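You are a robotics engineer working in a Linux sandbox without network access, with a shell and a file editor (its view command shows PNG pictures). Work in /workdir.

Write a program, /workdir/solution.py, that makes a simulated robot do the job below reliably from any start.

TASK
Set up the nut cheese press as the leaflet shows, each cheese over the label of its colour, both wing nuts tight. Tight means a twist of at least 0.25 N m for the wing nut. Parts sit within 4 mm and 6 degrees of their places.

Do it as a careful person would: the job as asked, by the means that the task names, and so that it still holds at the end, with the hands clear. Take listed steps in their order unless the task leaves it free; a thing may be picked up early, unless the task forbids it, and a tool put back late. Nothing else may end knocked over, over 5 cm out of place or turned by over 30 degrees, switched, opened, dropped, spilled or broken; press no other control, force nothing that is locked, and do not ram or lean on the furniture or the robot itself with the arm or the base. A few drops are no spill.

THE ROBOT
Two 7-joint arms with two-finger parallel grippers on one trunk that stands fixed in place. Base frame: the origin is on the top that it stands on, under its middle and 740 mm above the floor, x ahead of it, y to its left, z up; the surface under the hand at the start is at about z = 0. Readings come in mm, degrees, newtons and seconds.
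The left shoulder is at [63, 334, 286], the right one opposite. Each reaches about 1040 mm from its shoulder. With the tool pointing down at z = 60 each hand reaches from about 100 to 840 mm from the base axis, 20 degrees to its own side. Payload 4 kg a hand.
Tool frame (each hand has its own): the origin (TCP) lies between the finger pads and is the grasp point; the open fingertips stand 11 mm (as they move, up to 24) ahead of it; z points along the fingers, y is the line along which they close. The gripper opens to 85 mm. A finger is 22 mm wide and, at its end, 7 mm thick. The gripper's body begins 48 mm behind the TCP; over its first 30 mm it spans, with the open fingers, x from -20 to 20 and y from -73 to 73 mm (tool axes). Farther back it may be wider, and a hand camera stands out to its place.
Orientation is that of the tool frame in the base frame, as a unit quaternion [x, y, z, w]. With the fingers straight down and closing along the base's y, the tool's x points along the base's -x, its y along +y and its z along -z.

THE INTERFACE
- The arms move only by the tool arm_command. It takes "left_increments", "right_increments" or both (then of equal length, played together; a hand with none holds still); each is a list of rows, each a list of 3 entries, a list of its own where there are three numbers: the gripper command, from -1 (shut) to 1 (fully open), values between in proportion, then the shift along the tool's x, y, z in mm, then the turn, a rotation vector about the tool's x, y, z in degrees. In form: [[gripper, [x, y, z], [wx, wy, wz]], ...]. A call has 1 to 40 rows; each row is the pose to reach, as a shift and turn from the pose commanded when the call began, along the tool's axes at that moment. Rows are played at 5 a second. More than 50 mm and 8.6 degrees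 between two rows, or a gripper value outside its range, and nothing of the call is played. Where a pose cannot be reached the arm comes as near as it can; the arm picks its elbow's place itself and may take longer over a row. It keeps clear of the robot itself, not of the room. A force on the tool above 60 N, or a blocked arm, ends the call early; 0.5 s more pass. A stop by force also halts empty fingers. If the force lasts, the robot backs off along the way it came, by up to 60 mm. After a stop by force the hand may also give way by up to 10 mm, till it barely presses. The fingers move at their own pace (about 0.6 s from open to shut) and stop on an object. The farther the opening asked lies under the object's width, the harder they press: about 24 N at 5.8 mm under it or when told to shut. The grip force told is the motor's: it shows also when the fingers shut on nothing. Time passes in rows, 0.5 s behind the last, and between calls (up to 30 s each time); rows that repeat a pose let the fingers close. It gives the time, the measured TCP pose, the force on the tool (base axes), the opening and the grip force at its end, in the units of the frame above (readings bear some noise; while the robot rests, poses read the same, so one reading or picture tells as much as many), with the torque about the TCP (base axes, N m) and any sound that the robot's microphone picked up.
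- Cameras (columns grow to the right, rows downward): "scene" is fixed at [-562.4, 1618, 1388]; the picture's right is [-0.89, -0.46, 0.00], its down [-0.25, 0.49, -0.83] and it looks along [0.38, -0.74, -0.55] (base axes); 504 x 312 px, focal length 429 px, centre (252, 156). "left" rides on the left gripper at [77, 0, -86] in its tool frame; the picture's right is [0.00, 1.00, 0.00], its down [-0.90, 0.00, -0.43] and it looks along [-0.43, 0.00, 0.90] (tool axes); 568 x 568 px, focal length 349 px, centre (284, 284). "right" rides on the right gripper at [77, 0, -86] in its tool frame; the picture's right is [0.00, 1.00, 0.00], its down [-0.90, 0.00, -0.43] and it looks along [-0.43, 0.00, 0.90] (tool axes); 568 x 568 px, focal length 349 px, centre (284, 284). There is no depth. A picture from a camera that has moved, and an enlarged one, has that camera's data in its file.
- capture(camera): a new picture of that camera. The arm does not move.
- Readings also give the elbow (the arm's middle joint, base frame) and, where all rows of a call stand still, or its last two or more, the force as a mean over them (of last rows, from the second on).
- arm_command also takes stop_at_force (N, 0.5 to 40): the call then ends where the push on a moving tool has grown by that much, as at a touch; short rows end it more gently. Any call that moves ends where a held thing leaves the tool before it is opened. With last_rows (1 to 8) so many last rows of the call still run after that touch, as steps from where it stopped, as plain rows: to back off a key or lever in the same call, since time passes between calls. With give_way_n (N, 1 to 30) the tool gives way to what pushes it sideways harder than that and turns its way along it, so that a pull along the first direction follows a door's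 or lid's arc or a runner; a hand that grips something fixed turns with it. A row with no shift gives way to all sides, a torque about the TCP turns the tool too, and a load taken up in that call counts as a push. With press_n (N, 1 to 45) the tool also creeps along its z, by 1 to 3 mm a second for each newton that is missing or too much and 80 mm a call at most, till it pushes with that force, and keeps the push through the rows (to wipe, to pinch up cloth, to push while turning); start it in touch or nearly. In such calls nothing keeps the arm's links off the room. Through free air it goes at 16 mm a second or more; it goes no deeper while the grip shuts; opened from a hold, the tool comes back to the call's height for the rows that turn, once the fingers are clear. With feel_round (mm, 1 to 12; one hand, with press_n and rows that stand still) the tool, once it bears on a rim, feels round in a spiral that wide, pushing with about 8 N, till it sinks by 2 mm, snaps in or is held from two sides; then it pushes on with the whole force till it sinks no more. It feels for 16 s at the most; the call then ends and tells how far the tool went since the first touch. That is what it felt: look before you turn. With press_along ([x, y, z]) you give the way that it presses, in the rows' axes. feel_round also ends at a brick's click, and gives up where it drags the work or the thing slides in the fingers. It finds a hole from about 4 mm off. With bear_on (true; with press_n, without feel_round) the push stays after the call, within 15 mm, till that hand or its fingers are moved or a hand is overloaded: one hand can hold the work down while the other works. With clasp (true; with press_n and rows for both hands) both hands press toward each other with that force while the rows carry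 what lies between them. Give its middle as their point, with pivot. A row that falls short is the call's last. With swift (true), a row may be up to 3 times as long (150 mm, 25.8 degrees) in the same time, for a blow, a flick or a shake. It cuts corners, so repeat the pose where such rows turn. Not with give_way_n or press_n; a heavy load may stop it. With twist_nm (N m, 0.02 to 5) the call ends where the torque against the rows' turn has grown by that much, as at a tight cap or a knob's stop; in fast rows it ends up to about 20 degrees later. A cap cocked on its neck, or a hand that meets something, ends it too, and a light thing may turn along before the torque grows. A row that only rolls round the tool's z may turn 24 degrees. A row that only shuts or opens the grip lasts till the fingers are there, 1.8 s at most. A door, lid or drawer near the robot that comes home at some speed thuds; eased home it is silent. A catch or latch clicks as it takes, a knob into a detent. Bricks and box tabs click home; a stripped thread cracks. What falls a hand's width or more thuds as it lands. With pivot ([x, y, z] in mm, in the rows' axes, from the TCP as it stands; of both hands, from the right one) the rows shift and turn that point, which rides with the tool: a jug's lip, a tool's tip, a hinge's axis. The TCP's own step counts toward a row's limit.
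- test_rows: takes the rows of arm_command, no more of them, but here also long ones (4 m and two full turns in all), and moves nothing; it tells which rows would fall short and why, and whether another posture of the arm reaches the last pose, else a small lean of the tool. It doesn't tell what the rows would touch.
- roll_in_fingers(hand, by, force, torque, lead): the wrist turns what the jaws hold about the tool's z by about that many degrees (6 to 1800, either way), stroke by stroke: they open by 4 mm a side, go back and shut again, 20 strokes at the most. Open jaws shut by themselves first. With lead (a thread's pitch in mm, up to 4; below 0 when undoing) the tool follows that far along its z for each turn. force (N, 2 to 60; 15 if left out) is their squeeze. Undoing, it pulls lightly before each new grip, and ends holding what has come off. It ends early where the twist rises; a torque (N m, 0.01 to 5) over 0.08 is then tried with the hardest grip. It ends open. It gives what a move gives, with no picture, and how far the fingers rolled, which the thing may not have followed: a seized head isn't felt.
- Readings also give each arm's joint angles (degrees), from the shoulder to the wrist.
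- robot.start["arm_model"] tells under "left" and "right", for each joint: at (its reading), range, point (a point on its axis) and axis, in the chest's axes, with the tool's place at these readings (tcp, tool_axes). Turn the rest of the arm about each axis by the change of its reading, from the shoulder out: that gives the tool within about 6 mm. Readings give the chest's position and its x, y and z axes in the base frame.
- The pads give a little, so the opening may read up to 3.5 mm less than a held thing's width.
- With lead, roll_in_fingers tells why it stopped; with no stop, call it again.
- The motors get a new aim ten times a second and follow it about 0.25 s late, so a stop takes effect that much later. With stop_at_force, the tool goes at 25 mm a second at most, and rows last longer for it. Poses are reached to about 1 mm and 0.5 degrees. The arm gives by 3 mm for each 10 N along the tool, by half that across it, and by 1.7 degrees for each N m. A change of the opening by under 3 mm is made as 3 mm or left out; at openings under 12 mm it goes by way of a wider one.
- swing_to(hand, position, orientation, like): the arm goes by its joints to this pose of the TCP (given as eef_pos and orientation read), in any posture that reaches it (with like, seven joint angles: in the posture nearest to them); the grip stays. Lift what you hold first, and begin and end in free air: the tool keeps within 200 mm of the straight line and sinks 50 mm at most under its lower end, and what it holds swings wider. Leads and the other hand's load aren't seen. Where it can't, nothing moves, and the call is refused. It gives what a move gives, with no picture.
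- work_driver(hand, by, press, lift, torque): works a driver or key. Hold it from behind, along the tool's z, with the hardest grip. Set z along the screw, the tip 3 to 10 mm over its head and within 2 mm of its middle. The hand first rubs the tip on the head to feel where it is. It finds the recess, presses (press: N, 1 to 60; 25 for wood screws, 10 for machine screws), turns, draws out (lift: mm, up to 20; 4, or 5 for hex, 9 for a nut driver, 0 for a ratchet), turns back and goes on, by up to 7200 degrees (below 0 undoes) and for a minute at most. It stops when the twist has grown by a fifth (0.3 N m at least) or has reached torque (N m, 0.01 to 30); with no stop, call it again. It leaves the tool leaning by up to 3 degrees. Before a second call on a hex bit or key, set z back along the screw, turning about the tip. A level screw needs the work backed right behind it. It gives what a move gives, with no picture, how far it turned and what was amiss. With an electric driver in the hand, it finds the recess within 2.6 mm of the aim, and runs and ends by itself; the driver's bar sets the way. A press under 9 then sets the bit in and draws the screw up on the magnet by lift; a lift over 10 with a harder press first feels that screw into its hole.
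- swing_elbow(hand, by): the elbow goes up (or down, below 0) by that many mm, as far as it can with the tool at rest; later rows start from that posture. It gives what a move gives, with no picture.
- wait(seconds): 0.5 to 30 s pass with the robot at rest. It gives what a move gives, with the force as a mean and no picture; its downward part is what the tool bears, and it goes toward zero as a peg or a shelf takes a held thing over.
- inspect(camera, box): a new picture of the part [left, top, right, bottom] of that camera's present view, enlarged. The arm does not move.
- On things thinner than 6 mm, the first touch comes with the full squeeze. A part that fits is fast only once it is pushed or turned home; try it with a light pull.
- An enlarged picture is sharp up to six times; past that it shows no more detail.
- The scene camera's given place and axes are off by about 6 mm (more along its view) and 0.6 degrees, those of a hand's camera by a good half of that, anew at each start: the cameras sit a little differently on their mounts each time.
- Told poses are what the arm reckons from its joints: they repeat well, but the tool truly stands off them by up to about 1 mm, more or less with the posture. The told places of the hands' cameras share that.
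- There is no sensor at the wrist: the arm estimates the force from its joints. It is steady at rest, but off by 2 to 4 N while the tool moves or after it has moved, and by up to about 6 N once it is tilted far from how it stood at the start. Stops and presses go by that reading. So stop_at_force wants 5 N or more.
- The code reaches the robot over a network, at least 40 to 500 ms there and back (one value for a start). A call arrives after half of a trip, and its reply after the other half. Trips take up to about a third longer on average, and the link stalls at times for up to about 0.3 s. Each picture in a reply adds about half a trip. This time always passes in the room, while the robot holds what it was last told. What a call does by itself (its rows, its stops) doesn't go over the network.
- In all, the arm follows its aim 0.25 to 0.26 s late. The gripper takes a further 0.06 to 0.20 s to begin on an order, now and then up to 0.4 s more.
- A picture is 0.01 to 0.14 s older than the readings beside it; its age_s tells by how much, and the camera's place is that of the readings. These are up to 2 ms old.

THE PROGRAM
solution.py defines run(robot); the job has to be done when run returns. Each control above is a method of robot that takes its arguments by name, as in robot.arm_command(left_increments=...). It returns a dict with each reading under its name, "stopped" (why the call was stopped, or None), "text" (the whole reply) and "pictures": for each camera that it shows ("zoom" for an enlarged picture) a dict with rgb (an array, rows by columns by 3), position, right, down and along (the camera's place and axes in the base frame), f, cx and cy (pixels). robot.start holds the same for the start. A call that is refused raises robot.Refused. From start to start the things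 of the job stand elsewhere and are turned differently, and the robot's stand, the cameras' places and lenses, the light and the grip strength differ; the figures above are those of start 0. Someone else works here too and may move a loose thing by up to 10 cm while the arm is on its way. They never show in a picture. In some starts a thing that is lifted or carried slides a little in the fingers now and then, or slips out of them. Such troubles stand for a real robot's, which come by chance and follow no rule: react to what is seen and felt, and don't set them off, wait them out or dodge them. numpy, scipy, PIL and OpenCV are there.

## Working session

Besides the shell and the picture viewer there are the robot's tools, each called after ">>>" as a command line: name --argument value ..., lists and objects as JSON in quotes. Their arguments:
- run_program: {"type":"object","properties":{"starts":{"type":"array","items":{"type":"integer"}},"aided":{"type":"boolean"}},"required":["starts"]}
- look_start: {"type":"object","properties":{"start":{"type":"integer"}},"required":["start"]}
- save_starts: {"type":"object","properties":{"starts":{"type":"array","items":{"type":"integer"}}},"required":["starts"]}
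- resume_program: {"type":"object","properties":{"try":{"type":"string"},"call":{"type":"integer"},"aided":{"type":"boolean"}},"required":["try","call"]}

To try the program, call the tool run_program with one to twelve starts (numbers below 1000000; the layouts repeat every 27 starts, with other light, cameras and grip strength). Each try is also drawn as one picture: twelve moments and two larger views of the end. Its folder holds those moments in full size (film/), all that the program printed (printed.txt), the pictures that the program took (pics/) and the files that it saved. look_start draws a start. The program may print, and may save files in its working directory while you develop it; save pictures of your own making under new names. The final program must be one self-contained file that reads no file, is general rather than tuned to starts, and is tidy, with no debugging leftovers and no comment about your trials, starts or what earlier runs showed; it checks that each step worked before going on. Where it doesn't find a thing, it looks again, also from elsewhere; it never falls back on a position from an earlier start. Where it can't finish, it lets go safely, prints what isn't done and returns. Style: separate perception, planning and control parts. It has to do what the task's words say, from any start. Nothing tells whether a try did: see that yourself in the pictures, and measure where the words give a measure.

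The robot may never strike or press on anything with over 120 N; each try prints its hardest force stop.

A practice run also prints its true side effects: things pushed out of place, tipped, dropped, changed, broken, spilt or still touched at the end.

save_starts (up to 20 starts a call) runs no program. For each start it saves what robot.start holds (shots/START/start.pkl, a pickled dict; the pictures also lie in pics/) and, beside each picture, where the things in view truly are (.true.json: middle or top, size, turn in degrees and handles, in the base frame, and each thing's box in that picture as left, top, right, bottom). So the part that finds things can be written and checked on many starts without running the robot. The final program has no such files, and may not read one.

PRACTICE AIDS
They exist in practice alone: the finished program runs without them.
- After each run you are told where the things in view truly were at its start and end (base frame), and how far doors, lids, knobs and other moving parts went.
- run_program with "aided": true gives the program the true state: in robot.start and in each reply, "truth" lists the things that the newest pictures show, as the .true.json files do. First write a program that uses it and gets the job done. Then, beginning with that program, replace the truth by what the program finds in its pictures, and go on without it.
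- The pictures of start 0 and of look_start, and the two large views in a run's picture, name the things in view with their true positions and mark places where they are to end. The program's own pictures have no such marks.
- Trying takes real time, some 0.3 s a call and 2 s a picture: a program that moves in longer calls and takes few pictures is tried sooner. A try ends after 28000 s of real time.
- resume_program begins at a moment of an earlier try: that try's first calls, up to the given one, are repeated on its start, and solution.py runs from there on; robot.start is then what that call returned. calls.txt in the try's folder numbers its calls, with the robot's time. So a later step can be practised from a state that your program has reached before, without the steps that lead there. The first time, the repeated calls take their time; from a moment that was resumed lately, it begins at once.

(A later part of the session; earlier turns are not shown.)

```bash
cd /workdir; cat dev/src/5_planning.py dev/src/6_control.py
```

```text
# ====================================================================================== planning

SHOULDERS = {'left': np.array([60.0, 330.0, 286.0]), 'right': np.array([60.0, -330.0, 286.0])}
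UPPER_ARM, FOREARM, WRIST = 420.0, 314.0, 309.5
DOWNWARD = rigid(turn=(0, 180, 0))
CLEARANCE = 17.0
MARGINS = (1.5, 4.5, 7.5, 13.5)

# How a part is held: its width there; the openings to come down with, to let go with and to ask for when squeezing;
# and, best first, the heights of the fingertips on it and the tool's offsets along it, pitches, rolls and depths.
# `aside` moves the hold off the part's axis and `spin` turns it round that; `ease` is the lean from which the part
# still falls upright.
Grip = collections.namedtuple(
    'Grip', 'width approach release squeeze tips offsets pitches rolls depths aside spin ease',
    defaults=[(0,), (0,), (0,), (0,), 0, 0, 0])
PITCHES = (0, 6, -6, 12, -12, 18)
GRIPS = {
    PAN: Grip(76, 85, 85, 69, (5.5, 10), (0, 12, -12), PITCHES[:3]),
    PLATE: Grip(44.6, 56, 50, 40, (8.6,)),
    MOULD: Grip(53, 66, 60, 48, (20, 28), pitches=PITCHES),
    CHEESE: Grip(43.5, 58, 50, 40.3, (7.5, 12), pitches=PITCHES),
    PLUNGER: Grip(22, 36, 32, 17.5, (15.5, 20.5), pitches=PITCHES),
    BAR: Grip(32, 50, 44, 0, (2.5, 7), (-34, -24, 0)),      # off its middle, so that the camera sees a hole
    SPRING: Grip(16.4, 30, 26, 12.5, (6, 14), pitches=PITCHES[:5]),
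    NUT: Grip(17.6, 34, 52, 0, (2.2,)),
}
# A part with little room round it is taken in any way that does for moving it to a free place.
STEEP, ASKEW = (0, 12, -12, 24, -24, 36, -36), (0, 12, -12)
CRAMPED_GRIPS = {
    PAN: [Grip(76, 85, 85, 69, (5.5, 10, 13), (0, 20, -20, 40, -40), ASKEW),
          Grip(4, 14, 14, 0, (9.5,), (0, 20, -20, 40, -40), ASKEW, (-5,), aside=36)],       # by a wall
    PLATE: [Grip(44.6, 52, 50, 40, (8.6,), (0, 8, -8), ASKEW),
            Grip(54, 62, 62, 49, (2, 4), (0, 8, -8), ASKEW, ASKEW)],       # by its rim
    MOULD: [Grip(53, 62, 62, 48, (20, 30, 40), (0, 8, -8), STEEP, ASKEW)],
    CHEESE: [Grip(43.5, 52, 52, 40.3, (7.5, 12, 17), (0, 8, -8), STEEP, ASKEW)],
    PLUNGER: [Grip(22, 30, 30, 17.5, (15.5, 24, 32), (0, 7, -7), STEEP, ASKEW)],
    BAR: [Grip(32, 41, 41, 0, (2.5, 7, 10), (0, 30, -30, 55, -55), STEEP[:5], ASKEW)],
    SPRING: [Grip(16.4, 25, 25, 12.5, (6, 14, 22), (0, 7, -7), STEEP, ASKEW)],
    NUT: [Grip(17.6, 26, 26, 0, (2.2, 6), (0, 6, -6), STEEP[:5], ASKEW),
          Grip(5, 18, 18, 0, (13,), (12, -12), STEEP[:5])],      # by a wing
}
# One that has tipped over is taken across its widest place and at a slant, so that the wrist can stand it up.
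SLANTS = tuple(sign * pitch for pitch in range(45, 136, 9) for sign in (1, -1))
TIPPED_GRIPS = {
    PLATE: Grip(54, 66, 66, 49, (-6,), pitches=SLANTS, depths=(6, 2), ease=60),
    MOULD: Grip(53, 68, 66, 48, (14,), pitches=SLANTS, depths=(6,), ease=33),
    CHEESE: Grip(43.5, 58, 56, 40.3, (3,), pitches=SLANTS, depths=(6,), ease=42),
    PLUNGER: Grip(45, 60, 58, 40, (-4,), pitches=SLANTS, depths=(5,), ease=42),
    SPRING: Grip(16.4, 32, 26, 12.5, (5,), pitches=SLANTS, depths=(5, 2, -1), ease=15),
    NUT: Grip(41.5, 54, 54, 36, (7,), pitches=SLANTS, depths=(8, 6, 4, 1), spin=90, ease=30),
}
# One that lies alongside something is taken by its ends.
END_GRIPS = {
    MOULD: Grip(47.5, 60, 58, 43, (24,), (0, 8, -8), rolls=(90,), depths=(5, 1)),
    CHEESE: Grip(24, 38, 36, 21, (12,), (0, 8, -8), rolls=(90,), depths=(5, 1)),
    PLUNGER: Grip(39.6, 52, 50, 35, (20,), (0, 8, -8), rolls=(90,), depths=(5, 1)),
    SPRING: Grip(29, 41, 39, 26, (14.7,), (0, 5, -5, 9, -9), rolls=(90,), depths=(5, 1, -3)),
    NUT: Grip(17.2, 32, 32, 13, (8.6,), (0, 4, -4), rolls=(90,), depths=(6, 3)),
}


def hand_pose(stance):
    """The tool's pose for a stance: x, y, z, yaw, and the lean as a turn about x and y."""
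    return rigid(stance[:3], (*stance[4:], 0)) @ rigid(turn=stance[3] * UP) @ DOWNWARD


def wrist_from_shoulder(pose, side):
    return pose[:3, 3] - WRIST * pose[:3, 2] - SHOULDERS[side]


def stance_of(pose, side):
    """The stance for a pose, its yaw counted within the one turn that the last joint can make."""
    lean = unit(np.cross(pose[:3, 2], UP)) * (180 - lean_of(pose))
    yaw = bearing((rigid(turn=-lean) @ pose @ DOWNWARD)[:3, 0])
    azimuth = bearing(wrist_from_shoulder(pose, side))
    return np.array([*pose[:3, 3], azimuth + (yaw - azimuth) % 360, *lean[:2]])


def wrist_turn(pose, side):
    """The tool's yaw as the last joint sees it, from 0 to 360."""
    return stance_of(pose, side)[3] - bearing(wrist_from_shoulder(pose, side))


def within_reach(pose, side, spare=0):
    """Whether the arm reaches the pose with its elbow up and in front, its wrist bent downward (else it may
    flip over), and the wrist's joints well within range."""
    wrist = wrist_from_shoulder(pose, side)
    distance = np.linalg.norm(wrist)
    if not 260 + spare < distance < 715 - spare:
        return False
    elevation = (np.arcsin(wrist[2] / distance)
                 + np.arccos((UPPER_ARM ** 2 + distance ** 2 - FOREARM ** 2) / (2 * UPPER_ARM * distance)))
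    elbow = UPPER_ARM * np.array([*np.cos(elevation) * unit(wrist[:2]), np.sin(elevation)])
    forearm = unit(wrist - elbow)
    bend = np.cross(unit(np.cross(UP, wrist)), forearm) @ pose[:3, 2]
    x, y, z = forearm @ pose[:3, :3]
    return (np.degrees(elevation) < 92 - spare and bend > 0.19 and np.degrees(np.arccos(z)) < 114 - spare
            and max(abs(bearing((x, y))), abs(wrist_turn(pose, side) - 180)) < 165 - 2 * spare)


def swivel_of(elbow, pose, side):
    """The angle by which the elbow stands out of the upright plane through shoulder and wrist."""
    axis = unit(wrist_from_shoulder(pose, side))
    across = unit(np.cross(UP, axis))
    elbow = elbow - SHOULDERS[side]
    return bearing((elbow @ np.cross(axis, across), elbow @ across))


@functools.lru_cache(maxsize=None)
def hand_points(opening):
    """The points of the hand's skin that can meet something from above."""
    points = hand_shape(opening).skin
    points = points[np.argsort(-points[:, 2])]
    _, lowest = np.unique(np.round(points / (3, 3, 12)), axis=0, return_index=True)
    return points[lowest]


def crowding(terrain, points):
    """A cost for coming straight down to the points: it grows as they near things, and is endless at a touch."""
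    if terrain.rise(points, MARGINS[0]) > 0.5:
        return np.inf
    return sum(weight * np.clip(terrain.rise(points, margin), 0, 25)
               for margin, weight in zip(MARGINS[1:], (1.5, 0.6, 0.2)))


def holds(grip):
    """The ways to hold a part, as poses of the tool in the part's frame, each with its cost."""
    choices = grid(grip.tips, grip.offsets, grip.pitches, grip.rolls, grip.depths)
    costs = np.abs(np.abs(choices) - np.abs(choices[0])) @ (0.5, 0.5, 0.15, 1, 2)
    for (tips, offset, pitch, roll, depth), cost in zip(choices, costs):
        place = rigid((offset, grip.aside, tips + 11 * np.sin(np.radians(abs(pitch)))), (roll, pitch, 0))
        yield rigid(turn=grip.spin * UP) @ place @ DOWNWARD @ rigid((depth - fingertip(grip.width)) * UP), cost


def options(terrain, side, pose, hold, openings, spin):
    """The tool poses that give this hold on a part at this pose, at each step of `spin` round its axis,
    as (cost, yaw, tool pose)."""
    points = np.vstack([hand_points(round(opening)) for opening in openings])
    tools = [pose @ rigid(turn=turn * UP) @ hold for turn in np.arange(0, 360, spin)]
    found = [(crowding(terrain, apply(tool, points)) + 0.1 * (180 - lean_of(tool)), stance_of(tool, side)[3], tool)
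             for tool in tools
             if lean_of(tool) > 115 and within_reach(tool, side, 6) and within_reach(shifted(tool, 70 * UP), side, 6)]
    return [option for option in found if option[0] < np.inf]


def release_options(terrain, side, shape, grip, destination, hold):
    """As `options`, for letting go; it counts against a pose if the hand can come to it only from high above."""
    def climb(tool):
        points = apply(tool, hand_points(round(grip.width))) + 20 * UP
        return min(max(0, *(terrain.rise(points + (way * x, 0, 0), 4.5) for x in (20, 40, 60))) for way in (1, -1))

    if shape is NUT and destination[2, 3] > BAR_SEAT:
        terrain = ROOM
    if grip.ease:
        lean = rigid(turn=unit(np.cross(UP, hold[:3, 2])) * np.clip(160 - lean_of(hold), 0, grip.ease))
        hold = shifted(lean, -apply(lean, shape.skin)[:, 2].min() * UP) @ hold
    spin = 15 if grip.ease else shape.symmetry or 15
    return [(cost + 0.15 * climb(tool), yaw, tool)
            for cost, yaw, tool in options(terrain, side, destination, hold, (grip.width, grip.release), spin)]


def plan_grasp(terrain, side, part, grip, destinations, yaw):
    """The tool pose at which to take the part so that it can be let go at one of the destinations, or None."""
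    best, spin = (np.inf, None), 15 if tipped(part) else part.shape.symmetry or 15
    for hold, effort in sorted(holds(grip), key=lambda option: option[1]):
        if effort >= best[0]:
            break
        grasps = options(terrain, side, part.pose, hold, (grip.width, grip.approach), spin)
        releases = (release_options(terrain, side, part.shape, grip, destination, hold) for destination in destinations)
        for release_cost, release_yaw, _ in grasps and next(filter(None, releases), []):
            for cost, grasp_yaw, tool in grasps:
                total = effort + cost + release_cost + 0.02 * (abs(grasp_yaw - yaw) + abs(release_yaw - grasp_yaw))
                if total < best[0]:
                    best = total, tool
    log('grasp', part.name, best[0], best[1] is not None and stance_of(best[1], side))  #DEV
    return best[1]


def plan_release(terrain, side, shape, grip, destination, hold, yaw):
    """The tool pose at which to let go of a part that is held in this way; None if there is none."""
    return min(release_options(terrain, side, shape, grip, destination, hold),
               key=lambda option: option[0] + 0.02 * abs(option[1] - yaw), default=[None])[-1]


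def free_spots(terrain, part, apart=35):
    """Some upright poses for the part on level places with room round them, the roomy and near ones first."""
    detour = {50: 0, 30: 100, 13.5: 1000}       # by room round the part: how much farther it is worth going for more
    choices = sorted(itertools.product(detour, grid(np.arange(198, 500, 12), np.arange(-500, 420, 12))),
                     key=lambda choice: detour[choice[0]] + np.linalg.norm(choice[1] - part.middle[:2]))
    outline, spots = apply(rigid(turn=90 * UP), part.shape.skin) * (1, 1, 0), []
    for margin, place in choices:
        points = outline + (*place, 0)
        floor = terrain.heights[terrain.cells(points)].min()
        if (len(spots) < 10 and floor <= TRAY_FLOOR and terrain.rise(points, margin) < floor + 0.5
                and all(np.linalg.norm(place - spot[:2, 3]) > apart for spot in spots)):
            spots.append(rigid((*place, floor), 90 * UP))
    return spots


def makeshifts(scene, side, part):
    """Yield ways to move a part to a free place, the best first: its pose, a grip, and the poses to leave it in.

    One that has tipped over is stood up, on either end if they are alike.  Where the wrist cannot do that,
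    it is first laid down in a direction in which it can.
    """
    shape, pose, terrain = part.shape, part.pose, scene.terrain(part)
    spots = free_spots(scene.terrain(), part, 70 if tipped(part) else 35)
    if not tipped(part):
        for grip in (GRIPS[shape], *CRAMPED_GRIPS[shape]):
            yield pose, grip, spots
    elif shape in TIPPED_GRIPS:
        grip = TIPPED_GRIPS[shape]
        if shape in (MOULD, CHEESE, SPRING):
            yield pose @ rigid(2 * shape.middle, (180, 0, 0)), grip, spots
        yield pose, grip, spots
        lies = [spot @ rigid(turn=yaw * UP) @ shape.rests[1] for spot in spots for yaw in range(0, 360, 30)]
        handy = (lie for lie in lies if plan_grasp(terrain, side, Thing('', shape, lie), grip, spots, 180) is not None)
        handy = list(itertools.islice(handy, 15))
        yield pose, grip._replace(ease=0), handy
        if shape in END_GRIPS:
            yield pose, END_GRIPS[shape], handy + lies


def between(corners, shift, turn, ease=0):
    """Stances along the corners, at most `shift` and `turn` apart; with `ease` closer at the bends and ends."""
    corners = np.array(corners)
    steps = np.diff(corners, axis=0)
    turn /= 1 + np.abs(corners[:, 4:]).max() / 200
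    lengths = np.maximum(np.linalg.norm(steps[:, :3], axis=1) / shift, np.linalg.norm(steps[:, 3:], axis=1) / turn)
    bends = np.linalg.norm(np.diff(np.pad(unit(steps[:, :3]), ((1, 1), (0, 0))), axis=0), axis=1)
    marks = np.concatenate([[0], np.cumsum(lengths + ease * (bends[:-1] + bends[1:]) / 2)])
    places = np.linspace(0, marks[-1], max(1, int(np.ceil(marks[-1]))) + 1)[1:]
    return np.column_stack([np.interp(places, marks, values) for values in corners.T])


def clear_heights(terrain, stances, points, lowest, narrows):
    """Heights at which the points pass over the terrain at each of the stances, with one hump at the most.

    The margin at the sides shrinks toward both ends, over as many stances as `narrows` says.
    """
    index = np.arange(len(stances))
    margins = np.array(MARGINS)[np.digitize(np.minimum(index, index[::-1]), (1, 2, narrows))]
    heights = [stance[2] + CLEARANCE + terrain.rise(apply(hand_pose(stance), points), margin)
               for stance, margin in zip(stances, margins)]
    heights = np.maximum(heights, lowest)
    heights[[0, -1]] = np.maximum(heights, stances[:, 2])[[0, -1]]
    heights = (heights - 25 * np.maximum(np.abs(index - index[:, None]) - 1, 0)).max(1)
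    return np.minimum(np.maximum.accumulate(heights), np.maximum.accumulate(heights[::-1])[::-1])


def detours(first, last):
    """Corners of ways from one stance to another: the straight one, and those by a lane nearer or farther out,
    on which the hand has done its turning when it leaves the lane."""
    yield np.array([first, last])
    if np.linalg.norm((last - first)[:2]) > 100:
        for x, *parts in grid(np.arange(200, 490, 40), (0, 0.25, 0.5), (0.55, 0.8, 1)):
            plan = np.array([first[:2], *[(x, first[1] + part * (last - first)[1]) for part in parts], last[:2]])
            done = np.concatenate([[0], np.cumsum(np.linalg.norm(np.diff(plan, axis=0), axis=1))])
            yield np.hstack([plan, first[2:] + np.outer(np.minimum(done / done[2], 1), (last - first)[2:])])


def plan_route(terrain, side, start, goal, points, loaded):
    """Tool poses from start to goal, round or over what is in the way.  A load is kept low, in case it should fall.

    `points` are those of the hand and its load, in the tool frame.
    """
    first, last = stance_of(start, side), stance_of(goal, side)
    lowest = (min if loaded else max)(first[2], last[2])
    least, route, pace = np.inf, [], 45
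    ways = list(detours(first, last)) if np.linalg.norm((last - first)[[0, 1, 3, 4, 5]]) > 5 else []
    for narrows, risk, step in ((3, 0, 45), (9, 100, 28))[:1 + loaded]:
        for corners in ways:
            cost = risk + np.linalg.norm(np.diff(corners[:, :2], axis=0), axis=1).sum()
            if cost + 20 > least:
                continue
            stances = np.vstack([first, between(corners * (1, 1, 0, 1, 1, 1), 12, 5)])
            stances[1:, 2], stances[-1, 2] = lowest, last[2]
            stances[:, 2] = clear_heights(terrain, stances, points, lowest, narrows)
            cost += 2 * (stances[:, 2].max() - lowest) + 0.2 * loaded * (stances[:, 2] - lowest).sum()
            if cost + 20 < least:
                cost += 300 * sum(not within_reach(hand_pose(stance), side) for stance in stances[::2])
            if cost + 20 < least:
                least, route, pace = cost, stances, step
    path = [first]
    for stance in (*route, last):
        if np.abs(stance - path[-1]).max() > 0.1 or (stance is last and len(path) == 1):
            path += list(between([path[-1], stance], 15, 8))
    return [hand_pose(stance) for stance in between(path, pace, 8, ease=0.7)]


def viewpoints(terrain, side, point, height, yaw):
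    """Two tool poses from which the camera looks down on the point from different sides."""
    poses = [hand_pose([*point[:2] - 25 * np.array([np.cos(np.radians(turn)), np.sin(np.radians(turn))]),
                        height, turn, 0, lean])
             for lean in (0, 12, -12) for turn in range(0, 360, 30)]
    poses = [shifted(pose, max(0, 20 + terrain.rise(apply(pose, hand_points(85)), 13.5)) * UP) for pose in poses]
    poses = [pose for pose in poses if within_reach(pose, side, 3)]
    chosen = []
    for away in (0, 120)[:len(poses)]:
        chosen.append(min(poses, key=lambda pose: abs(abs(stance_of(pose, side)[3] - yaw) - away)
                          - 2 * lean_of(pose) + pose[2, 3]))
        yaw = stance_of(chosen[-1], side)[3]
    return chosen


# ======================================================================================= control

class Mishap(Exception):
    """A step went wrong and may be tried again."""


class Arm:
    """One arm with its gripper and camera.

    `pose` is the tool's measured pose and `aim` the commanded one.  While a part is in the hand, `load` is
    that part, `grip` how it was taken and `hold` the tool's pose in its frame.
    """

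    def __init__(self, robot, side):
        self.robot, self.side = robot, side
        self.mount, self.opening, self.aim = np.eye(4), 85.0, np.eye(4)
        self.load = self.grip = self.hold = None
        self.read({**robot.start, 'stopped': None})

    def order(self, control, **arguments):
        try:
            return getattr(self.robot, control)(**arguments)
        except self.robot.Refused as refusal:
            raise Mishap(f'the robot refuses: {refusal}') from None

    def read(self, reply, pressed=False):
        """Take in the readings.  A touch or a press leaves the commanded pose at the height reached."""
        def reading(name):
            return np.array(reply[f'{self.side}_{name}'], float)

        self.pose = rigid(reading('eef_pos'), Rotation.from_quat(reading('orientation')).as_rotvec(degrees=True))
        self.width, self.squeeze = float(reading('grip_width')), float(reading('gripper_force'))
        self.joints, self.swivel = reading('joint angles'), swivel_of(reading('elbow'), self.pose, self.side)
        self.force = reading('force')  #DEV
        stopped = reply['stopped'] or ''
        if stopped or pressed:
            self.aim = shifted(self.aim, (self.pose - self.aim)[2, 3] * UP)
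        lag = inverse(self.aim) @ self.pose
        if 'measured' in stopped or np.linalg.norm(lag[:3, 3]) > 4.5 or np.linalg.norm(turn_of(lag)) > 1.5:
            self.aim = self.pose.copy()
        if self.load:
            self.load.pose = self.pose @ inverse(self.hold)

    @property
    def yaw(self):
        return stance_of(self.aim, self.side)[3]

    @property
    def holding(self):
        return self.load is not None and -3.5 < self.width - self.grip.width < 4.5 and self.squeeze > 1

    def play(self, poses, openings=None, **guards):
        """Move through the poses, a row each.  Returns why the move was stopped, or None."""
        openings = np.broadcast_to(self.opening if openings is None else openings, len(poses))
        for first in range(0, len(poses), 40):
            batch = list(zip(poses, openings))[first:first + 40]
            steps = [(inverse(self.aim) @ pose, opening) for pose, opening in batch]
            rows = [[float(opening / 42.5 - 1), step[:3, 3].tolist(), turn_of(step).tolist()]
                    for step, opening in steps]
            reply = self.order('arm_command', **{f'{self.side}_increments': rows}, **guards)
            self.aim, self.opening = batch[-1]
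            log_move(self, reply, len(rows), guards)  #DEV
            self.read(reply, 'press_n' in guards)
            if reply['stopped']:
                return reply['stopped']
        return None

    def line(self, goal, step=45):
        """Poses on the straight way to a goal that is turned but little from the aim."""
        stances = between([stance_of(self.aim, self.side), stance_of(goal, self.side)], step, 8)
        return [hand_pose(stance) for stance in stances]

    def roll(self, by, step, shift=(0, 0, 0), sink=0.0):
        """Poses that shift the tool and then roll it clockwise about its own axis, while it goes on by `sink`."""
        parts = np.linspace(0, 1, int(np.ceil(abs(by) / step)) + 1)
        return [shifted(self.aim, shift) @ rigid(part * sink * UP, part * by * UP) for part in parts]

    def lower(self, depth, sideways=(0, 0), step=4):
        """Go down gently till something is felt or the depth is reached."""
        above = shifted(self.aim, (*sideways, 0))
        drops = np.linspace(0, depth, max(1, int(np.ceil(depth / step))) + 1)[1:]
        return self.play([shifted(above, -drop * UP) for drop in drops], stop_at_force=7)

    def feel_in(self, force, reach=3):
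        """Feel round for the opening that the load has just missed, and push it in."""
        self.play([self.aim] * 2, press_n=force, press_along=(-self.aim[2, :3]).tolist(), feel_round=reach)

    def tug(self):
        """Pull lightly on the load; tell whether it is fast."""
        rest = self.aim
        fast = self.play([shifted(rest, lift * UP) for lift in range(1, 10)], stop_at_force=8) and self.holding
        if fast:
            self.play([rest])
        return bool(fast)

    def close_on(self, part, grip):
        """Shut the fingers on the part; tell whether they hold it."""
        self.play([self.aim], grip.squeeze)
        hold = inverse(part.pose) @ self.pose
        self.load, self.grip = part, grip
        self.hold = hold @ rigid((0, apply(inverse(hold), part.shape.middle)[1] + grip.aside, 0))
        return self.holding

    def let_go(self, lift=55):
        opening, self.load = self.grip.release, None
        self.play([self.aim] + self.line(shifted(self.aim, lift * UP), 20), opening)

    def raise_elbow(self):
        """Keep the elbow from wandering sideways, where the room has a shelf and a camera post."""
        for _ in range(4):
            if abs(self.swivel) < 18:
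                break
            self.read(self.order('swing_elbow', hand=self.side, by=200))
            log('elbow', self.swivel)  #DEV

    def unwind(self):
        """Get back into the plain posture if the last joint is wound the other way round, the elbow is stuck low
        or the wrist has flipped over."""
        self.raise_elbow()
        last = self.joints[6] * np.sign(SHOULDERS[self.side][1])
        if self.joints[5] > 0 and abs(self.swivel) < 60 and abs(last + wrist_turn(self.aim, self.side) - 180) < 180:
            return
        place = np.array([330, 0.6 * SHOULDERS[self.side][1], 330])
        self.play(self.line(shifted(self.aim, (place - self.aim[:3, 3]) * UP)))
        if self.joints[5] > 0:
            self.play(self.roll(-last, 20))
            self.raise_elbow()
        if self.joints[5] < 0 or abs(self.swivel) > 60:
            self.play(self.line(shifted(self.aim, place - self.aim[:3, 3])))
            self.read(self.order('swing_to', hand=self.side, position=place.tolist(), orientation=[1, 0, 0, 0],
                                 like=[0, 20, 0, 90, 0, 70, 0]))
            self.aim = self.pose.copy()
        log('unwound', self.joints, self.swivel, stance_of(self.pose, self.side))  #DEV

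    def look(self):
        picture = self.order('capture', camera=self.side)['pictures'][self.side]
        return View(picture, self.pose, self.width, self.mount)
```

```bash
cd /workdir; cat dev/src/1_geometry.py dev/src/2_shapes.py
```

```text
"""Set up the nut cheese press.

The parts go on in the leaflet's order: drip pan, drain plates, moulds, cheeses (each over its label),
plungers, bar, springs and wing nuts.  The program has five sections:

  shapes      the geometry of the parts and of the hand
  perception  finds the parts by fitting their edges to the hand cameras' pictures
  planning    chooses grasps and paths on a height map of what has been found
  control     moves the arms, with guarded approaches
  job         the steps of the leaflet, each checked before the next begins

Lengths are in mm, angles in degrees, poses are 4 x 4 matrices in the base frame.
"""
import collections
import contextlib
import functools
import itertools

import cv2
import numpy as np
from scipy.linalg import block_diag
from scipy.optimize import linear_sum_assignment
from scipy.spatial import cKDTree
from scipy.spatial.transform import Rotation

UP = np.array([0.0, 0.0, 1.0])


def rigid(position=(0, 0, 0), turn=(0, 0, 0)):
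    """The pose with this position and rotation vector."""
    pose = np.eye(4)
    pose[:3, :3] = cv2.Rodrigues(np.radians(np.asarray(turn, float)))[0]
    pose[:3, 3] = position
    return pose


def inverse(pose):
    return np.linalg.inv(pose)


def apply(pose, points):
    return np.asarray(points, float) @ pose[:3, :3].T + pose[:3, 3]


def turn_of(pose):
    return Rotation.from_matrix(pose[:3, :3]).as_rotvec(degrees=True)


def shifted(pose, by):
    return rigid(by) @ pose


def nudged(pose, by, turn, about=(0, 0, 0)):
    """The pose shifted, and turned in the base frame about one of its own points."""
    pivot = apply(pose, about)
    return rigid(pivot + by, turn) @ rigid(-pivot) @ pose


def bearing(vector):
    return np.degrees(np.arctan2(vector[1], vector[0]))


def levelled(pose):
    """The pose set upright, with the same place and bearing."""
    return rigid(pose[:3, 3], bearing(pose[:3, 0]) * UP)


def wrapped(angle, period=360):
    return (angle + period / 2) % period - period / 2


def lean_of(pose):
    """The angle between the pose's z axis and the vertical."""
    return np.degrees(np.arccos(np.clip(pose[2, 2], -1, 1)))


def righting(pose):
    """The shortest turn that sets the pose upright."""
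    return unit(np.cross(pose[:3, 2], UP)) * lean_of(pose)


def unit(vectors):
    return vectors / (np.linalg.norm(vectors, axis=-1, keepdims=True) + 1e-12)


def grid(*axes):
    return np.stack(np.meshgrid(*axes, indexing='ij'), -1).reshape(-1, len(axes))


def spread(reach, step):
    """Evenly spaced values from -reach to reach, zero among them."""
    count = int(np.ceil(reach / step - 1e-9))
    return np.linspace(-reach, reach, 2 * count + 1)


# ======================================================================================== shapes

class Solid:
    """A profile of (radius, height) corners swept round a rectangular core; with no core it is round.

    `edges` picks the corners that show as edges in a picture, `walls` the upright sides that show
    as outlines of a round solid.
    """
    CELL = 0.25

    def __init__(self, profile, edges=(), walls=(), core=(0, 0), at=(0, 0, 0), turn=(0, 0, 0)):
        self.profile = np.array(profile, float)
        self.edges, self.walls, self.core = edges, walls, np.array(core, float)
        self.pose = rigid(at, turn)
        self.to_local = inverse(self.pose)
        self.low = self.profile.min(0) - 1
        cells = np.round((self.profile - self.low) / self.CELL).astype(np.int32)
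        section = np.zeros(cells.max(0)[::-1] + 5, np.uint8)
        cv2.fillPoly(section, [cells], 1)
        section[:, :5] = section[:, 4:5] * (self.profile[:, 0].min() == 0)
        self.section = cv2.erode(section, np.ones((3, 3), np.uint8)) > 0

    def contains(self, points):
        local = apply(self.to_local, points)
        beyond = np.maximum(np.abs(local[:, :2]) - self.core, 0)
        rows, columns = self.section.shape
        column = np.clip((np.hypot(*beyond.T) - self.low[0]) / self.CELL + 0.5, 0, columns - 1)
        row = np.clip((local[:, 2] - self.low[1]) / self.CELL + 0.5, 0, rows - 1)
        return self.section[row.astype(int), column.astype(int)]

    def loop(self, radius, height, step):
        """Points and tangents of the closed line through one corner of the profile."""
        points, tangents = [], []
        arcs = int(np.ceil(radius * np.pi / 2 / step))
        for quarter, signs in enumerate([(1, 1), (-1, 1), (-1, -1), (1, -1)]):
            corner = self.core * signs
            for angle in (quarter + (np.arange(arcs) + 0.5) / max(arcs, 1)) * np.pi / 2:
                points.append(corner + radius * np.array([np.cos(angle), np.sin(angle)]))
                tangents.append((-np.sin(angle), np.cos(angle)))
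            out = np.array([(0, 1), (-1, 0), (0, -1), (1, 0)][quarter])
            along, length = np.array([-out[1], out[0]]), 2 * self.core[quarter % 2]
            count = int(np.ceil(length / step))
            for k in range(count):
                points.append(corner + radius * out + along * length * (k + 0.5) / count)
                tangents.append(along)
        if not points:
            return np.zeros((0, 3)), np.zeros((0, 3))
        points = np.column_stack([points, np.full(len(points), height)])
        return apply(self.pose, points), np.array(tangents) @ self.pose[:3, :2].T

    def creases(self):
        for radius, height in self.profile[list(self.edges)]:
            yield self.loop(radius, height, np.clip(0.14 * (radius + self.core.max()), 1.2, 5))

    def outlines(self, eye):
        """Points and tangents of the lines where the round walls turn away from the eye."""
        x, y, _ = apply(self.to_local, eye)
        for wall in self.walls:
            (radius, bottom), (_, top) = self.profile[wall:wall + 2]
            if np.hypot(x, y) < 1.5 * radius:
                continue
            count = int(np.clip(abs(top - bottom) / 2.5, 2, 20))
            heights = bottom + (top - bottom) * (np.arange(count) + 0.5) / count
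            for side in (-1, 1):
                angle = np.arctan2(y, x) + side * np.arccos(radius / np.hypot(x, y))
                line = grid([radius * np.cos(angle)], [radius * np.sin(angle)], heights)
                yield apply(self.pose, line), np.tile(self.pose[:3, 2], (count, 1))

    def skin(self, step):
        """Points all over the surface."""
        points = []
        for a, b in zip(self.profile, np.roll(self.profile, -1, 0)):
            for corner in np.linspace(a, b, int(np.linalg.norm(b - a) / step) + 2)[:-1]:
                points.append(self.loop(*corner, step)[0])
        if self.profile[:, 0].min() == 0:
            heights = self.profile[self.profile[:, 0] == 0, 1]
            points.append(apply(self.pose, grid(*(spread(half, step) for half in self.core), heights)))
        return np.vstack(points)


class Slice(Solid):
    """A thin slice along the axis of a round solid, such as a pair of wings."""

    def __init__(self, profile, thickness):
        super().__init__(profile)
        self.half = thickness / 2

    def contains(self, points):
        return super().contains(points) & (np.abs(points[:, 1]) < self.half - self.CELL)

    def creases(self, step=1.6):
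        for a, b, (x, y) in ((a, b, signs) for a, b in zip(self.profile, self.profile[1:])
                             for signs in grid((-1, 1), (-self.half, self.half))):
            ends = np.array([(x * a[0], y, a[1]), (x * b[0], y, b[1])])
            points = np.linspace(*ends, 2 * int(np.ceil(np.linalg.norm(b - a) / step)) + 1)[1::2]
            yield points, np.tile(unit(ends[1] - ends[0]), (len(points), 1))

    def skin(self, step):
        return np.vstack([points for points, _ in self.creases(min(step, 1.6))])


def block(x, y, z, edges=(), rounding=0.5, turn=(0, 0, 0)):
    """A box over three (from, to) ranges, turned about its middle."""
    middle, half = np.mean([x, y, z], 1), np.abs(np.diff([x, y, z])[:, 0]) / 2
    profile = [(0, -half[2]), (rounding, -half[2]), (rounding, half[2]), (0, half[2])]
    return Solid(profile, edges, core=half[:2] - rounding, at=middle, turn=turn)


def line(radius, height, core=(0, 0), at=(0, 0, 0)):
    """An edge with no substance of its own, such as the rim of a hole."""
    return Solid([(radius, height)], edges=[0], core=core, at=at)


class Shape:
    """Solids in one frame, with its origin in the middle of the underside.

    `paint` are points that show its colour, `symmetry` is the turn after which it looks the same (0 if it is
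    round), and `falls` are the rolls in which it can lie when it has tipped over.
    """

    def __init__(self, solids, colour=None, paint=None, symmetry=0, falls=()):
        self.solids, self.colour, self.paint, self.symmetry = solids, colour, paint, symmetry
        self.skin = np.vstack([solid.skin(4.0) for solid in solids])
        self.low, self.high = self.skin.min(0) - 0.5, self.skin.max(0) + 0.5
        self.height = self.skin[:, 2].max()
        self.middle = np.array([0, 0, self.height / 2])
        self.radius = np.hypot(*self.skin[:, :2].T).max()
        self.creases = [crease for solid in solids for crease in solid.creases()]
        rolled = [rigid(turn=(roll, 0, 0)) @ rigid(-self.middle) for roll in (0, *falls)]
        self.rests = [shifted(pose, -apply(pose, self.skin)[:, 2].min() * UP) for pose in rolled]

    def fine_skin(self):
        return np.vstack([solid.skin(1.4) for solid in self.solids])

    def contains(self, points):
        inside = np.all((points > self.low) & (points < self.high), axis=1)
        near = points[inside]
        inside[inside] = np.any([solid.contains(near) for solid in self.solids], axis=0)
        return inside

    def edges(self, eye):
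        lines = self.creases + [outline for solid in self.solids for outline in solid.outlines(eye)]
        return np.vstack([points for points, _ in lines]), np.vstack([tangents for _, tangents in lines])


def ring(radius, height, count=12):
    angles = np.arange(count) * 2 * np.pi / count
    return np.column_stack([radius * np.cos(angles), radius * np.sin(angles), np.full(count, height)])


SLOTS = (-65.5, 0.0, 65.5)      # along the pan: its three rings, and the slab's three labels
RODS = (-116.0, 116.0)          # along the slab
ROD_TOP, BAR_SEAT = 155.5, 101.3
TRAY_FLOOR = 4.0

TRAY = Shape(
    [Solid([(0, 0), (12, 0), (12, 13), (5, 13), (5, TRAY_FLOOR), (0, TRAY_FLOOR)], edges=[2], core=(137, 127.5))],
    'grey', grid(spread(120, 40), spread(120, 40), [TRAY_FLOOR]), symmetry=180)
RAILS = Shape([block((84, 136), (y - 4, y + 4), (TRAY_FLOOR, 16)) for y in (-60, 60)])    # on the bar's tray
SLAB = Shape(
    [Solid([(0, 0), (10, 0), (10, 23.2), (4, 23.2), (4, 19), (0, 19)], edges=[1, 2], core=(120, 42)),
     line(0.5, 22, core=(104.5, 39.5)), line(0.5, 19.1, core=(102.5, 37.5))]
    + [Solid([(0, 19), (7, 19), (7, 26.5), (4, 26.5), (4, 154), (3, ROD_TOP), (0, ROD_TOP)],
             edges=[2, 5], walls=[3], at=(x, 0, 0)) for x in RODS],
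    'grey', grid(spread(90, 30), spread(30, 30), [19]), symmetry=180)
ROD = Shape(
    [Solid([(0, 120), (4, 120), (4, 154), (3, ROD_TOP), (0, ROD_TOP)], edges=[2, 3], walls=[1])],
    'grey', ring(1.5, ROD_TOP))
PAN = Shape(
    [Solid([(0, 0), (6, 0), (7.7, 17.1), (5.4, 17.1), (4, 4), (0, 4)], edges=[2, 3], core=(95, 30))]
    + [Solid([(27.3, 4), (30.3, 4), (30.3, 7.6), (27.3, 7.6)], edges=[2, 3], at=(x, 0, 0)) for x in SLOTS],
    'grey', grid(spread(80, 20), spread(20, 20), [4]), symmetry=180)
PLATE = Shape(
    [Solid([(0, 0), (27, 0), (27, 8), (22.3, 8), (22.3, 12), (20.7, 14), (0, 14)], edges=[1, 2, 3, 4, 5])],
    'blue', np.vstack([ring(19, 14), ring(25, 8), ring(21, 0)]), falls=[180])
MOULD = Shape(
    [Solid([(23, 0), (27, 0), (27, 47.5), (23, 47.5)], edges=[1, 2, 3], walls=[1])],
    'grey', ring(25, 47.5), falls=[90])
CHEESE = Shape(
    [Solid([(0, 0), (19.6, 0), (22.1, 2.8), (22.1, 21.3), (19.6, 24), (0, 24)], edges=[2, 3, 4], walls=[2])],
    'cheese', np.vstack([ring(8, 24), ring(16, 24), ring(12, 0)]), falls=[90])
PLUNGER = Shape(
    [Solid([(0, 0), (21.5, 0), (22.5, 1.2), (22.5, 12.2), (11, 13), (11, 38.2), (10.2, 39.6), (0, 39.6)],
           edges=[2, 3, 4, 6], walls=[2, 4])],
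    'wood', np.vstack([ring(6, 40), ring(18, 13), ring(12, 0)]), falls=[90, 113])
BAR = Shape(
    [Solid([(0, 0), (3, 0), (3, 15.4), (0, 15.4)], edges=[1, 2], core=(126, 13))]
    + [line(4.7, 15.7, at=(x, 0, 0)) for x in RODS],
    'wood', grid(spread(105, 15), spread(10, 10), [16]), symmetry=180)
SPRING = Shape(
    [Solid([(4.9, 1), (8, 1), (8, 28.4), (4.9, 28.4)], edges=[1, 2, 3], walls=[1])],
    'red', ring(6.5, 28.4), falls=[90])
NUT = Shape(
    [Solid([(4.4, 0), (8.8, 0), (8.8, 11.3), (4.4, 11.3)], edges=[1, 2, 3], walls=[1]),
     Slice([(8, 2.6), (14.5, 3.8), (20.5, 16.1), (18.2, 20.8), (12.8, 20.3), (8, 12)], 3.6)],
    'grey', ring(6.6, 11.3), symmetry=180, falls=[90, 127])


def fingertip(opening):
    """How far the fingertips stand ahead of the TCP: they swing forward as they close."""
    return np.sqrt(57.15 ** 2 - (opening / 2 - 5) ** 2) - 32.1


@functools.lru_cache(maxsize=None)
def hand_shape(opening):
    """The gripper with its wrist and camera, in the tool frame."""
    half, tip = opening / 2, fingertip(opening)
    solids = [block((-20, 20), (-42, 42), (-90, -55), rounding=5),
              Solid([(0, -260), (46, -260), (46, -140), (38, -135), (38, -78), (0, -78)]),
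              block((30, 62), (-13, 13), (-135, -105)), block((62, 100), (-14, 14), (-120, -80)),
              block((-58, -32), (-20, 20), (-125, -85)), block((40, 85), (-45, 45), (-175, -140))]
    for side in (-1, 1):
        def limb(width, inner, outer, back, front):
            return block((-width / 2, width / 2), (side * inner, side * outer), (back, front))

        def link(width, thickness, a, b):
            (y, z), (dy, dz) = np.add(a, b) / 2, np.subtract(b, a)
            length = np.hypot(dy, dz) / 2 + thickness / 3
            return block((-width / 2, width / 2), (side * y - thickness / 2, side * y + thickness / 2),
                         (z - length, z + length), turn=(-side * bearing((dz, dy)), 0, 0))

        solids += [limb(22, half, half + 7.5, tip - 38, tip), limb(15, half + 6, half + 13, tip - 40, tip - 7),
                   limb(27, half + 3, half + 30, tip - 56, tip - 39),
                   link(39, 13, (13, -77), (half + 8, tip - 45)),
                   link(27, 13, (half + 25, tip - 51), (55 + half / 6, 2 * tip - 109))]
    return Shape(solids)
```

```bash
cd /workdir; cat dev/src/3_perception.py; cat dev/harness.py
```

```text
# ==================================================================================== perception

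class Thing:
    """A shape at a pose.  `fit` tells how well pictures bore it out and `tint` in what colour they showed it;
    `credit` is the fit, counted the less the less there was to see."""

    def __init__(self, name, shape, pose):
        self.name, self.shape, self.pose = name, shape, pose
        self.fit, self.credit, self.tint = 0.0, 0.0, np.zeros(2)

    @property
    def middle(self):
        return apply(self.pose, self.shape.middle)

    def contains(self, points):
        return self.shape.contains(apply(inverse(self.pose), points))


def sample(image, pixels, interpolation=cv2.INTER_LINEAR):
    """The image's values at a two-dimensional array of pixel places; zero outside."""
    return cv2.remap(image, (pixels - 0.5).astype(np.float32), None, interpolation)


class View:
    """A picture from a hand camera.  `mount` is the camera's true pose in the frame of its told pose."""

    def __init__(self, picture, tool, opening, mount):
        self.rgb = picture['rgb'].astype(np.float32)
        self.focal, self.centre = picture['f'], np.array([picture['cx'], picture['cy']])
        self.told = np.eye(4)
        axes = np.column_stack([picture['right'], picture['down'], picture['along']])
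        self.told[:3, :3], self.told[:3, 3] = Rotation.from_matrix(axes).as_matrix(), picture['position']
        self.hand = Thing('hand', hand_shape(round(opening)), tool)
        self.set_mount(mount)
        smooth = cv2.GaussianBlur(self.rgb, (0, 0), 0.7)
        self.slopes = [cv2.Sobel(smooth, -1, dx, 1 - dx, scale=1 / 8) for dx in (1, 0)]
        self.grain = (1.2 + 0.012 * cv2.GaussianBlur(self.rgb.mean(2), (0, 0), 3)) ** 2

    def set_mount(self, mount):
        self.mount, self.camera = mount, self.told @ mount
        self.to_camera, self.eye = inverse(self.camera), self.camera[:3, 3]

    def to_pixels(self, local):
        return self.centre + self.focal * local[..., :2] / np.maximum(local[..., 2:], 1)

    def project(self, points):
        return self.to_pixels(apply(self.to_camera, points))

    def normals(self, points, tangents):
        along = unit(self.project(points + 0.1 * tangents) - self.project(points))
        return np.column_stack([-along[:, 1], along[:, 0]])

    def in_frame(self, points, border=4):
        pixels = self.project(points)
        return np.all((pixels > border) & (pixels < np.array(self.rgb.shape[1::-1]) - border), axis=-1)

    def pixel_size(self, point):
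        return np.linalg.norm(point - self.eye) / self.focal

    def clear(self):
        """A mask of the pixels that the hand does not cover."""
        mask = np.ones(self.rgb.shape[:2], np.float32)
        for solid in self.hand.shape.solids:
            local = apply(self.to_camera @ self.hand.pose, solid.skin(6.0))
            local = local[local[:, 2] > 20]
            if len(local) > 2:
                cv2.fillConvexPoly(mask, cv2.convexHull(self.to_pixels(local).astype(np.int32)), 0)
        return cv2.erode(mask, np.ones((9, 9), np.uint8))

    def tints(self):
        """For each pixel log(red / green) and log(green / blue), with the picture's colour cast taken out."""
        smooth = cv2.GaussianBlur(self.rgb, (0, 0), 1.0)
        tints = -np.diff(np.log(smooth + 6), axis=2)
        plain = (self.clear > 0) & (smooth.min(2) > 30) & (smooth.max(2) < 245) & (np.abs(tints).max(2) < 0.3)
        cast = np.median(tints[plain], axis=0) if plain.any() else 0
        return (tints - cast) * (smooth.min(2, keepdims=True) < 225)

    def nearest_edges(self, pixels, normals, window):
        """Along each normal: the distance to the likeliest edge, and how clear that edge is (0 to 1)."""
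        steps = spread(np.ceil(2 * window + 1), 0.5)
        places = pixels[:, None] + steps[:, None] * normals[:, None]
        gx, gy = (sample(slope, places, cv2.INTER_CUBIC) for slope in self.slopes)
        nx, ny = normals.T[..., None, None]
        across, along = ((gx * nx + gy * ny) ** 2).mean(2), ((gx * ny - gy * nx) ** 2).mean(2)
        clarity = np.maximum(across - 2 * along, 0) / (across + along + sample(self.grain, places) + 1e-3)
        strength = np.sqrt(across)
        peak = (strength >= np.roll(strength, 1, 1)) & (strength > np.roll(strength, -1, 1))
        peak[:, [0, -1]] = False
        best = np.argmax(peak * clarity * np.sqrt(strength) * np.exp(-0.5 * (steps / window) ** 2), axis=1)
        rows, best = np.arange(len(pixels)), np.clip(best, 1, len(steps) - 2)
        before, top, after = (strength[rows, best + k] for k in (-1, 0, 1))
        fraction = np.clip(0.5 * (after - before) / np.maximum(2 * top - before - after, 1e-6), -0.5, 0.5)
        return steps[best] + 0.5 * fraction, (peak * clarity)[rows, best]


RAY_STEPS = np.concatenate([[0.9, 1.6, 2.5, 3.6], np.arange(5, 60, 2.0), np.arange(60, 260, 3.5)])


def unhidden(points, eye, things):
    """Which of the points none of the things hides from the eye."""
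    free = np.ones(len(points), bool)
    distance = np.linalg.norm(eye - points, axis=1)
    steps = np.minimum(RAY_STEPS, distance[:, None] - 45)
    rays = points[:, None] + steps[..., None] * unit(eye - points)[:, None]
    low, high = rays.min((0, 1), initial=np.inf), rays.max((0, 1), initial=-np.inf)
    for thing in things:
        corners = apply(thing.pose, grid(*zip(thing.shape.low, thing.shape.high)))
        if np.all(corners.max(0) > low) and np.all(corners.min(0) < high):
            free[free] = ~thing.contains(rays[free].reshape(-1, 3)).reshape(-1, len(RAY_STEPS)).any(1)
    return free


def visible_edges(thing, view, others):
    """The points and tangents of the thing's edges that the view should show, in the thing's frame."""
    points, tangents = thing.shape.edges(apply(inverse(thing.pose), view.eye))
    world = apply(thing.pose, points)
    seen = view.in_frame(world)
    seen[seen] = unhidden(world[seen], view.eye, [thing, view.hand, *others])
    return points[seen], tangents[seen]


def edge_gaps(thing, view, points, tangents, window):
    """For each edge point: its gap to the picture's edge, that edge's clarity, and how the gap answers
    to a shift and turn of the thing and to a shift and turn of the camera."""
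    world = apply(thing.pose, points)
    pixels, normals = view.project(world), view.normals(world, tangents @ thing.pose[:3, :3].T)
    gap, clarity = view.nearest_edges(pixels, normals, window)
    shift = np.column_stack([((view.project(world + 0.1 * axis) - pixels) * normals).sum(1) / 0.1
                             for axis in np.eye(3)])
    axes = view.camera[:3, :3]
    of_thing = np.hstack([shift, np.radians(np.cross(world - thing.middle, shift))])
    of_camera = -np.hstack([shift @ axes, np.radians(np.cross(world - view.eye, shift)) @ axes])
    return gap, clarity, of_thing, of_camera


TINTS = {'grey': [(0, 0)], 'blue': [(-0.36, -0.35)], 'wood': [(0.24, 0.35)], 'red': [(0.8, 0.05)],
         'cheese': [(-0.13, 0.47), (0.01, 0.13), (0.45, 0.6)]}


def likeness(tints, colour):
    """How near the tints lie to the named colour, from 0 to 1."""
    return np.max([np.exp(-0.5 * ((tints - tint) ** 2).sum(-1) / (0.13 + 0.15 * np.hypot(*tint)) ** 2)
                   for tint in TINTS[colour]], axis=0)


def tints_at(points, views, things):
    """The tints that the views show at those of the points that the things leave in sight."""
    tints = [np.zeros((0, 2))]
    for view in views:
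        seen = points[view.in_frame(points) & unhidden(points, view.eye, [view.hand, *things])]
        if len(seen):
            tints.append(sample(view.tints, view.project(seen)[None])[0])
    return np.vstack(tints)


def evenly(directions, sharpness=2):
    """Weights with which each direction counts the same, however many edge points share it."""
    return 1 / ((directions @ directions.T) ** sharpness).sum(1)


def leeway(shift=0.0, turn=0.0, axes=np.eye(3)):
    """How far a pose may be off: shifts along three axes and turns about them, as a matrix."""
    return block_diag(axes * shift, axes * turn)


def refine(things, views, others, freedom, windows, mount_freedom=leeway()):
    """Move the things, within their freedom, till their edges lie on those in the pictures; set their fits.

    Edges are sought within each of the `windows` (pixels) in turn.  With `mount_freedom` the camera's
    seat on the hand is corrected too.
    """
    scale = block_diag(*[freedom] * len(things), mount_freedom)
    poses, mounts = [thing.pose for thing in things], [view.mount for view in views]
    sights = [(k, view, *visible_edges(thing, view, [other for other in (*things, *others) if other is not thing]))
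              for k, thing in enumerate(things) for view in views]
    sights = [sight for sight in sights if len(sight[2]) > 8]
    for thing in things:
        thing.fit = thing.credit = 0.0
    if not sights:
        return
    owner = np.concatenate([np.full(len(points), k) for k, _, points, _ in sights])
    share = np.concatenate([np.full(len(points), min(1, 60 / len(points))) for _, _, points, _ in sights])
    state = np.zeros(len(scale))
    for window in windows:
        found = [edge_gaps(things[k], view, points, tangents, window) for k, view, points, tangents in sights]
        gap, clarity, of_thing, of_camera = map(np.concatenate, zip(*found))
        slope = np.hstack([of_thing * (owner == k)[:, None] for k in range(len(things))] + [of_camera]) @ scale
        step = np.zeros(len(scale))
        for _ in range(4):
            weight = share * clarity / (1 + ((gap - slope @ step) / (0.6 * window)) ** 2)
            normal = slope.T @ (slope * weight[:, None]) + np.eye(len(scale))
            step = np.linalg.solve(normal, slope.T @ (weight * gap) - state)
        state += step
        *moves, seat = (scale @ state).reshape(-1, 2, 3)
        for thing, pose, move in zip(things, poses, moves):
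            thing.pose = nudged(pose, *move, thing.shape.middle)
        for view, mount in zip(views, mounts):
            view.set_mount(mount @ rigid(*seat))
    agreement = clarity * np.exp(-0.5 * ((gap - slope @ step) / 1.2) ** 2)
    for k in np.unique(owner):
        thing, own = things[k], owner == k
        tints = tints_at(apply(thing.pose, thing.shape.paint), views, [*things, *others])
        colour = min(1, 0.3 + 1.4 * likeness(tints, thing.shape.colour).mean()) if len(tints) else 1
        thing.tint = np.median(tints, axis=0) if len(tints) else thing.tint
        thing.fit = colour * agreement[own].mean()
        thing.credit = thing.fit
        if thing.shape is NUT:      # seen from above its wings match any straight rim
            thing.credit = colour * np.average(agreement[own], weights=evenly(unit(of_thing[own, :3]), 8))
        thing.credit *= min(1, 0.4 + 0.6 * own.sum() / len(thing.shape.edges(1000 * UP)[0]))


GOOD_FIT = 0.42


def fitted(thing, views, others, freedom, guesses=None):
    """A copy of the thing, refined from its pose and, unless that fits well, from other guesses.

    A guess is a shift and a turn; left out, they are the steps to the bounds of the freedom.
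    """
    if guesses is None:
        guesses = [sign * step for step in freedom.T if step.any() for sign in (1, -1)]
    window = max(3, 2 / min(view.pixel_size(thing.middle) for view in views))
    best = None
    for step in [np.zeros(6), *guesses]:
        trial = Thing(thing.name, thing.shape, nudged(thing.pose, *np.reshape(step, (2, 3)), thing.shape.middle))
        refine([trial], views, others, freedom, np.geomspace(window, 1.5, 4))
        refine([trial], views, others, freedom / 3, (1.2, 1))
        if best is None or trial.fit > best.fit + 0.02:
            best = trial
        if best.fit > 0.7 and thing.shape is not BAR:
            break
    return best


def as_held(part, view, others):
    """The part as the picture shows it between the fingers.

    It may have slid down or swung; failing that it may have rolled or, if it is the pan, slid along its length.
    """
    def guess(along, roll, swing, slide):
        turn = axes @ (roll, swing, 0)
        middle = apply(rigid(pad, turn), part.middle - pad + along * part.pose[:3, 0] - slide * UP)
        return (*middle - part.middle, *turn)

    axes, pad = view.hand.pose[:3, :3], apply(view.hand.pose, 19 * UP)
    sideways, twist = {BAR: (0.5, 0.5), NUT: (0.15, 3)}.get(part.shape, (0.15, 0))
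    swings, slides = (0, 7, -7, 14, -14), (0, 3.5, 7, 10.5, 14)
    rare = grid(spread(45, 5), [0], [0], slides[:3]) if part.shape is PAN else grid([0], swings[1:], swings, slides)
    for loose, ways in enumerate((grid([0], [0], swings, slides), rare)):
        freedom = leeway((0.8, sideways + loose, 1.5), (2 * loose, 1, twist), axes)
        seen = fitted(part, [view], others, freedom, list(itertools.starmap(guess, ways)))
        if seen.fit > (0.57 if part.shape is PAN else GOOD_FIT):
            break
    if part.shape is BAR:       # the pads keep it square, whatever slight twist the picture shows
        twist = wrapped(bearing(seen.pose[:3, 0] @ axes), 180)
        seen.pose = nudged(seen.pose, 0, -twist * axes[:, 2], apply(inverse(seen.pose), view.eye))
    return seen




# ---------------------------------------------------------------- development harness
import pickle, time, traceback
np.set_printoptions(precision=2, suppress=True, linewidth=250)
_LOG = []; _CALLS = []; _T0 = time.time()
def _fmt(a):
    if isinstance(a, float): return '%.2f' % a
    if isinstance(a, (tuple, list)): return '(' + ' '.join(map(_fmt, a)) + ')'
    return str(a).replace('\n', '')
def log(*a):
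    _LOG.append('#%d ' % len(_CALLS) + ' '.join(map(_fmt, a)))
    if ECHO: print(_LOG[-1])
ECHO = False
def log_move(arm, reply, n, guards):
    s = arm.side; p = np.array(reply[s + '_eef_pos'])
    pose = rigid(p, Rotation.from_quat(reply[s + '_orientation']).as_rotvec(degrees=True))
    log('   %s t=%.1f n=%d' % (s[0], reply['time_s'], n), stance_of(pose, s).round(1), 'e', p - arm.aim[:3, 3], turn_of(pose @ inverse(arm.aim)).round(1),
        'w', reply[s + '_grip_width'], reply[s + '_gripper_force'], 'F', np.array(reply[s + '_force']), 'Tz', reply[s + '_ft_torque'][2],
        'sw %.0f q7 %.0f' % (swivel_of(np.array(reply[s + '_elbow']), pose, s), reply[s + '_joint angles'][6]), ' '.join(guards),
        *[l for l in reply['text'].split('\n') if l and not l.startswith(('time', 'left', 'right', 'chest', 'truth'))])
_TRUTH = []; _CAP = 1800
def truth_gap(thing):
    key = {'cheese': 'nut cheese', 'drip pan': 'pan'}.get(thing.name, thing.name)
    items = [t for t in _TRUTH if key in t['name']]
    if not items: return ''
    t = min(items, key=lambda t: np.linalg.norm(thing.middle - t['centre']))
    return '| err %s tilt %s' % ((thing.middle - t['centre']).round(1), t['tilt'])
_STATES = {}; _JOB = []
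_job_init = Job.__init__
def _init(self, robot):
    _job_init(self, robot); _JOB[:] = [self]
Job.__init__ = _init
def _snapshot():
    job = _JOB[0]; sc = job.scene; names = {id(v): k for k, v in globals().items() if isinstance(v, Shape)}
    pack = lambda t: (t.name, names[id(t.shape)], t.pose.copy(), t.fit, t.tint)
    return dict(things=[pack(t) for t in sc.things], fixtures=[pack(t) for t in sc.fixtures], press=[sc.things.index(t) for t in sc.press], labels=job.labels,
                arms={a.side: dict(mount=a.mount, aim=a.aim, pose=a.pose, opening=a.opening, width=a.width, hold=a.hold, grip=a.grip and tuple(a.grip), load=sc.things.index(a.load) if a.load else None) for a in (job.left, job.right)})
class _Recorder:
    def __init__(self, robot): self.robot, self.start, self.Refused = robot, robot.start, robot.Refused
    def __getattr__(self, name):
        def call(**kw):
            try: r = getattr(self.robot, name)(**kw)
            except self.Refused as e:
                _CALLS.append((name, kw, {'refused': str(e)})); raise
            if name == 'capture': _TRUTH[:] = r.get('truth') or []; _STATES[len(_CALLS) + 1] = _snapshot()
            keep = dict(r); keep['pictures'] = {k: {**v, 'rgb': cv2.imencode('.png', np.ascontiguousarray(v['rgb']))[1]} for k, v in (r.get('pictures') or {}).items()}
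            _CALLS.append((name, kw, keep))
            if (r.get('time_s') or 0) > _CAP: raise RuntimeError('time cap')
            return r
        return call
_run = run
def run(robot):
    try: _run(_Recorder(robot))
    except Exception:
        log(traceback.format_exc()); print(traceback.format_exc()[-600:])
    log('real %.0f s' % (time.time() - _T0))
    open('log.txt', 'w').write('\n'.join(_LOG) + '\n')
    pickle.dump(({k: v for k, v in robot.start.items() if k != 'pictures'}, _CALLS), open('calls.pkl', 'wb'))
    pickle.dump(_STATES, open('states.pkl', 'wb'))
```

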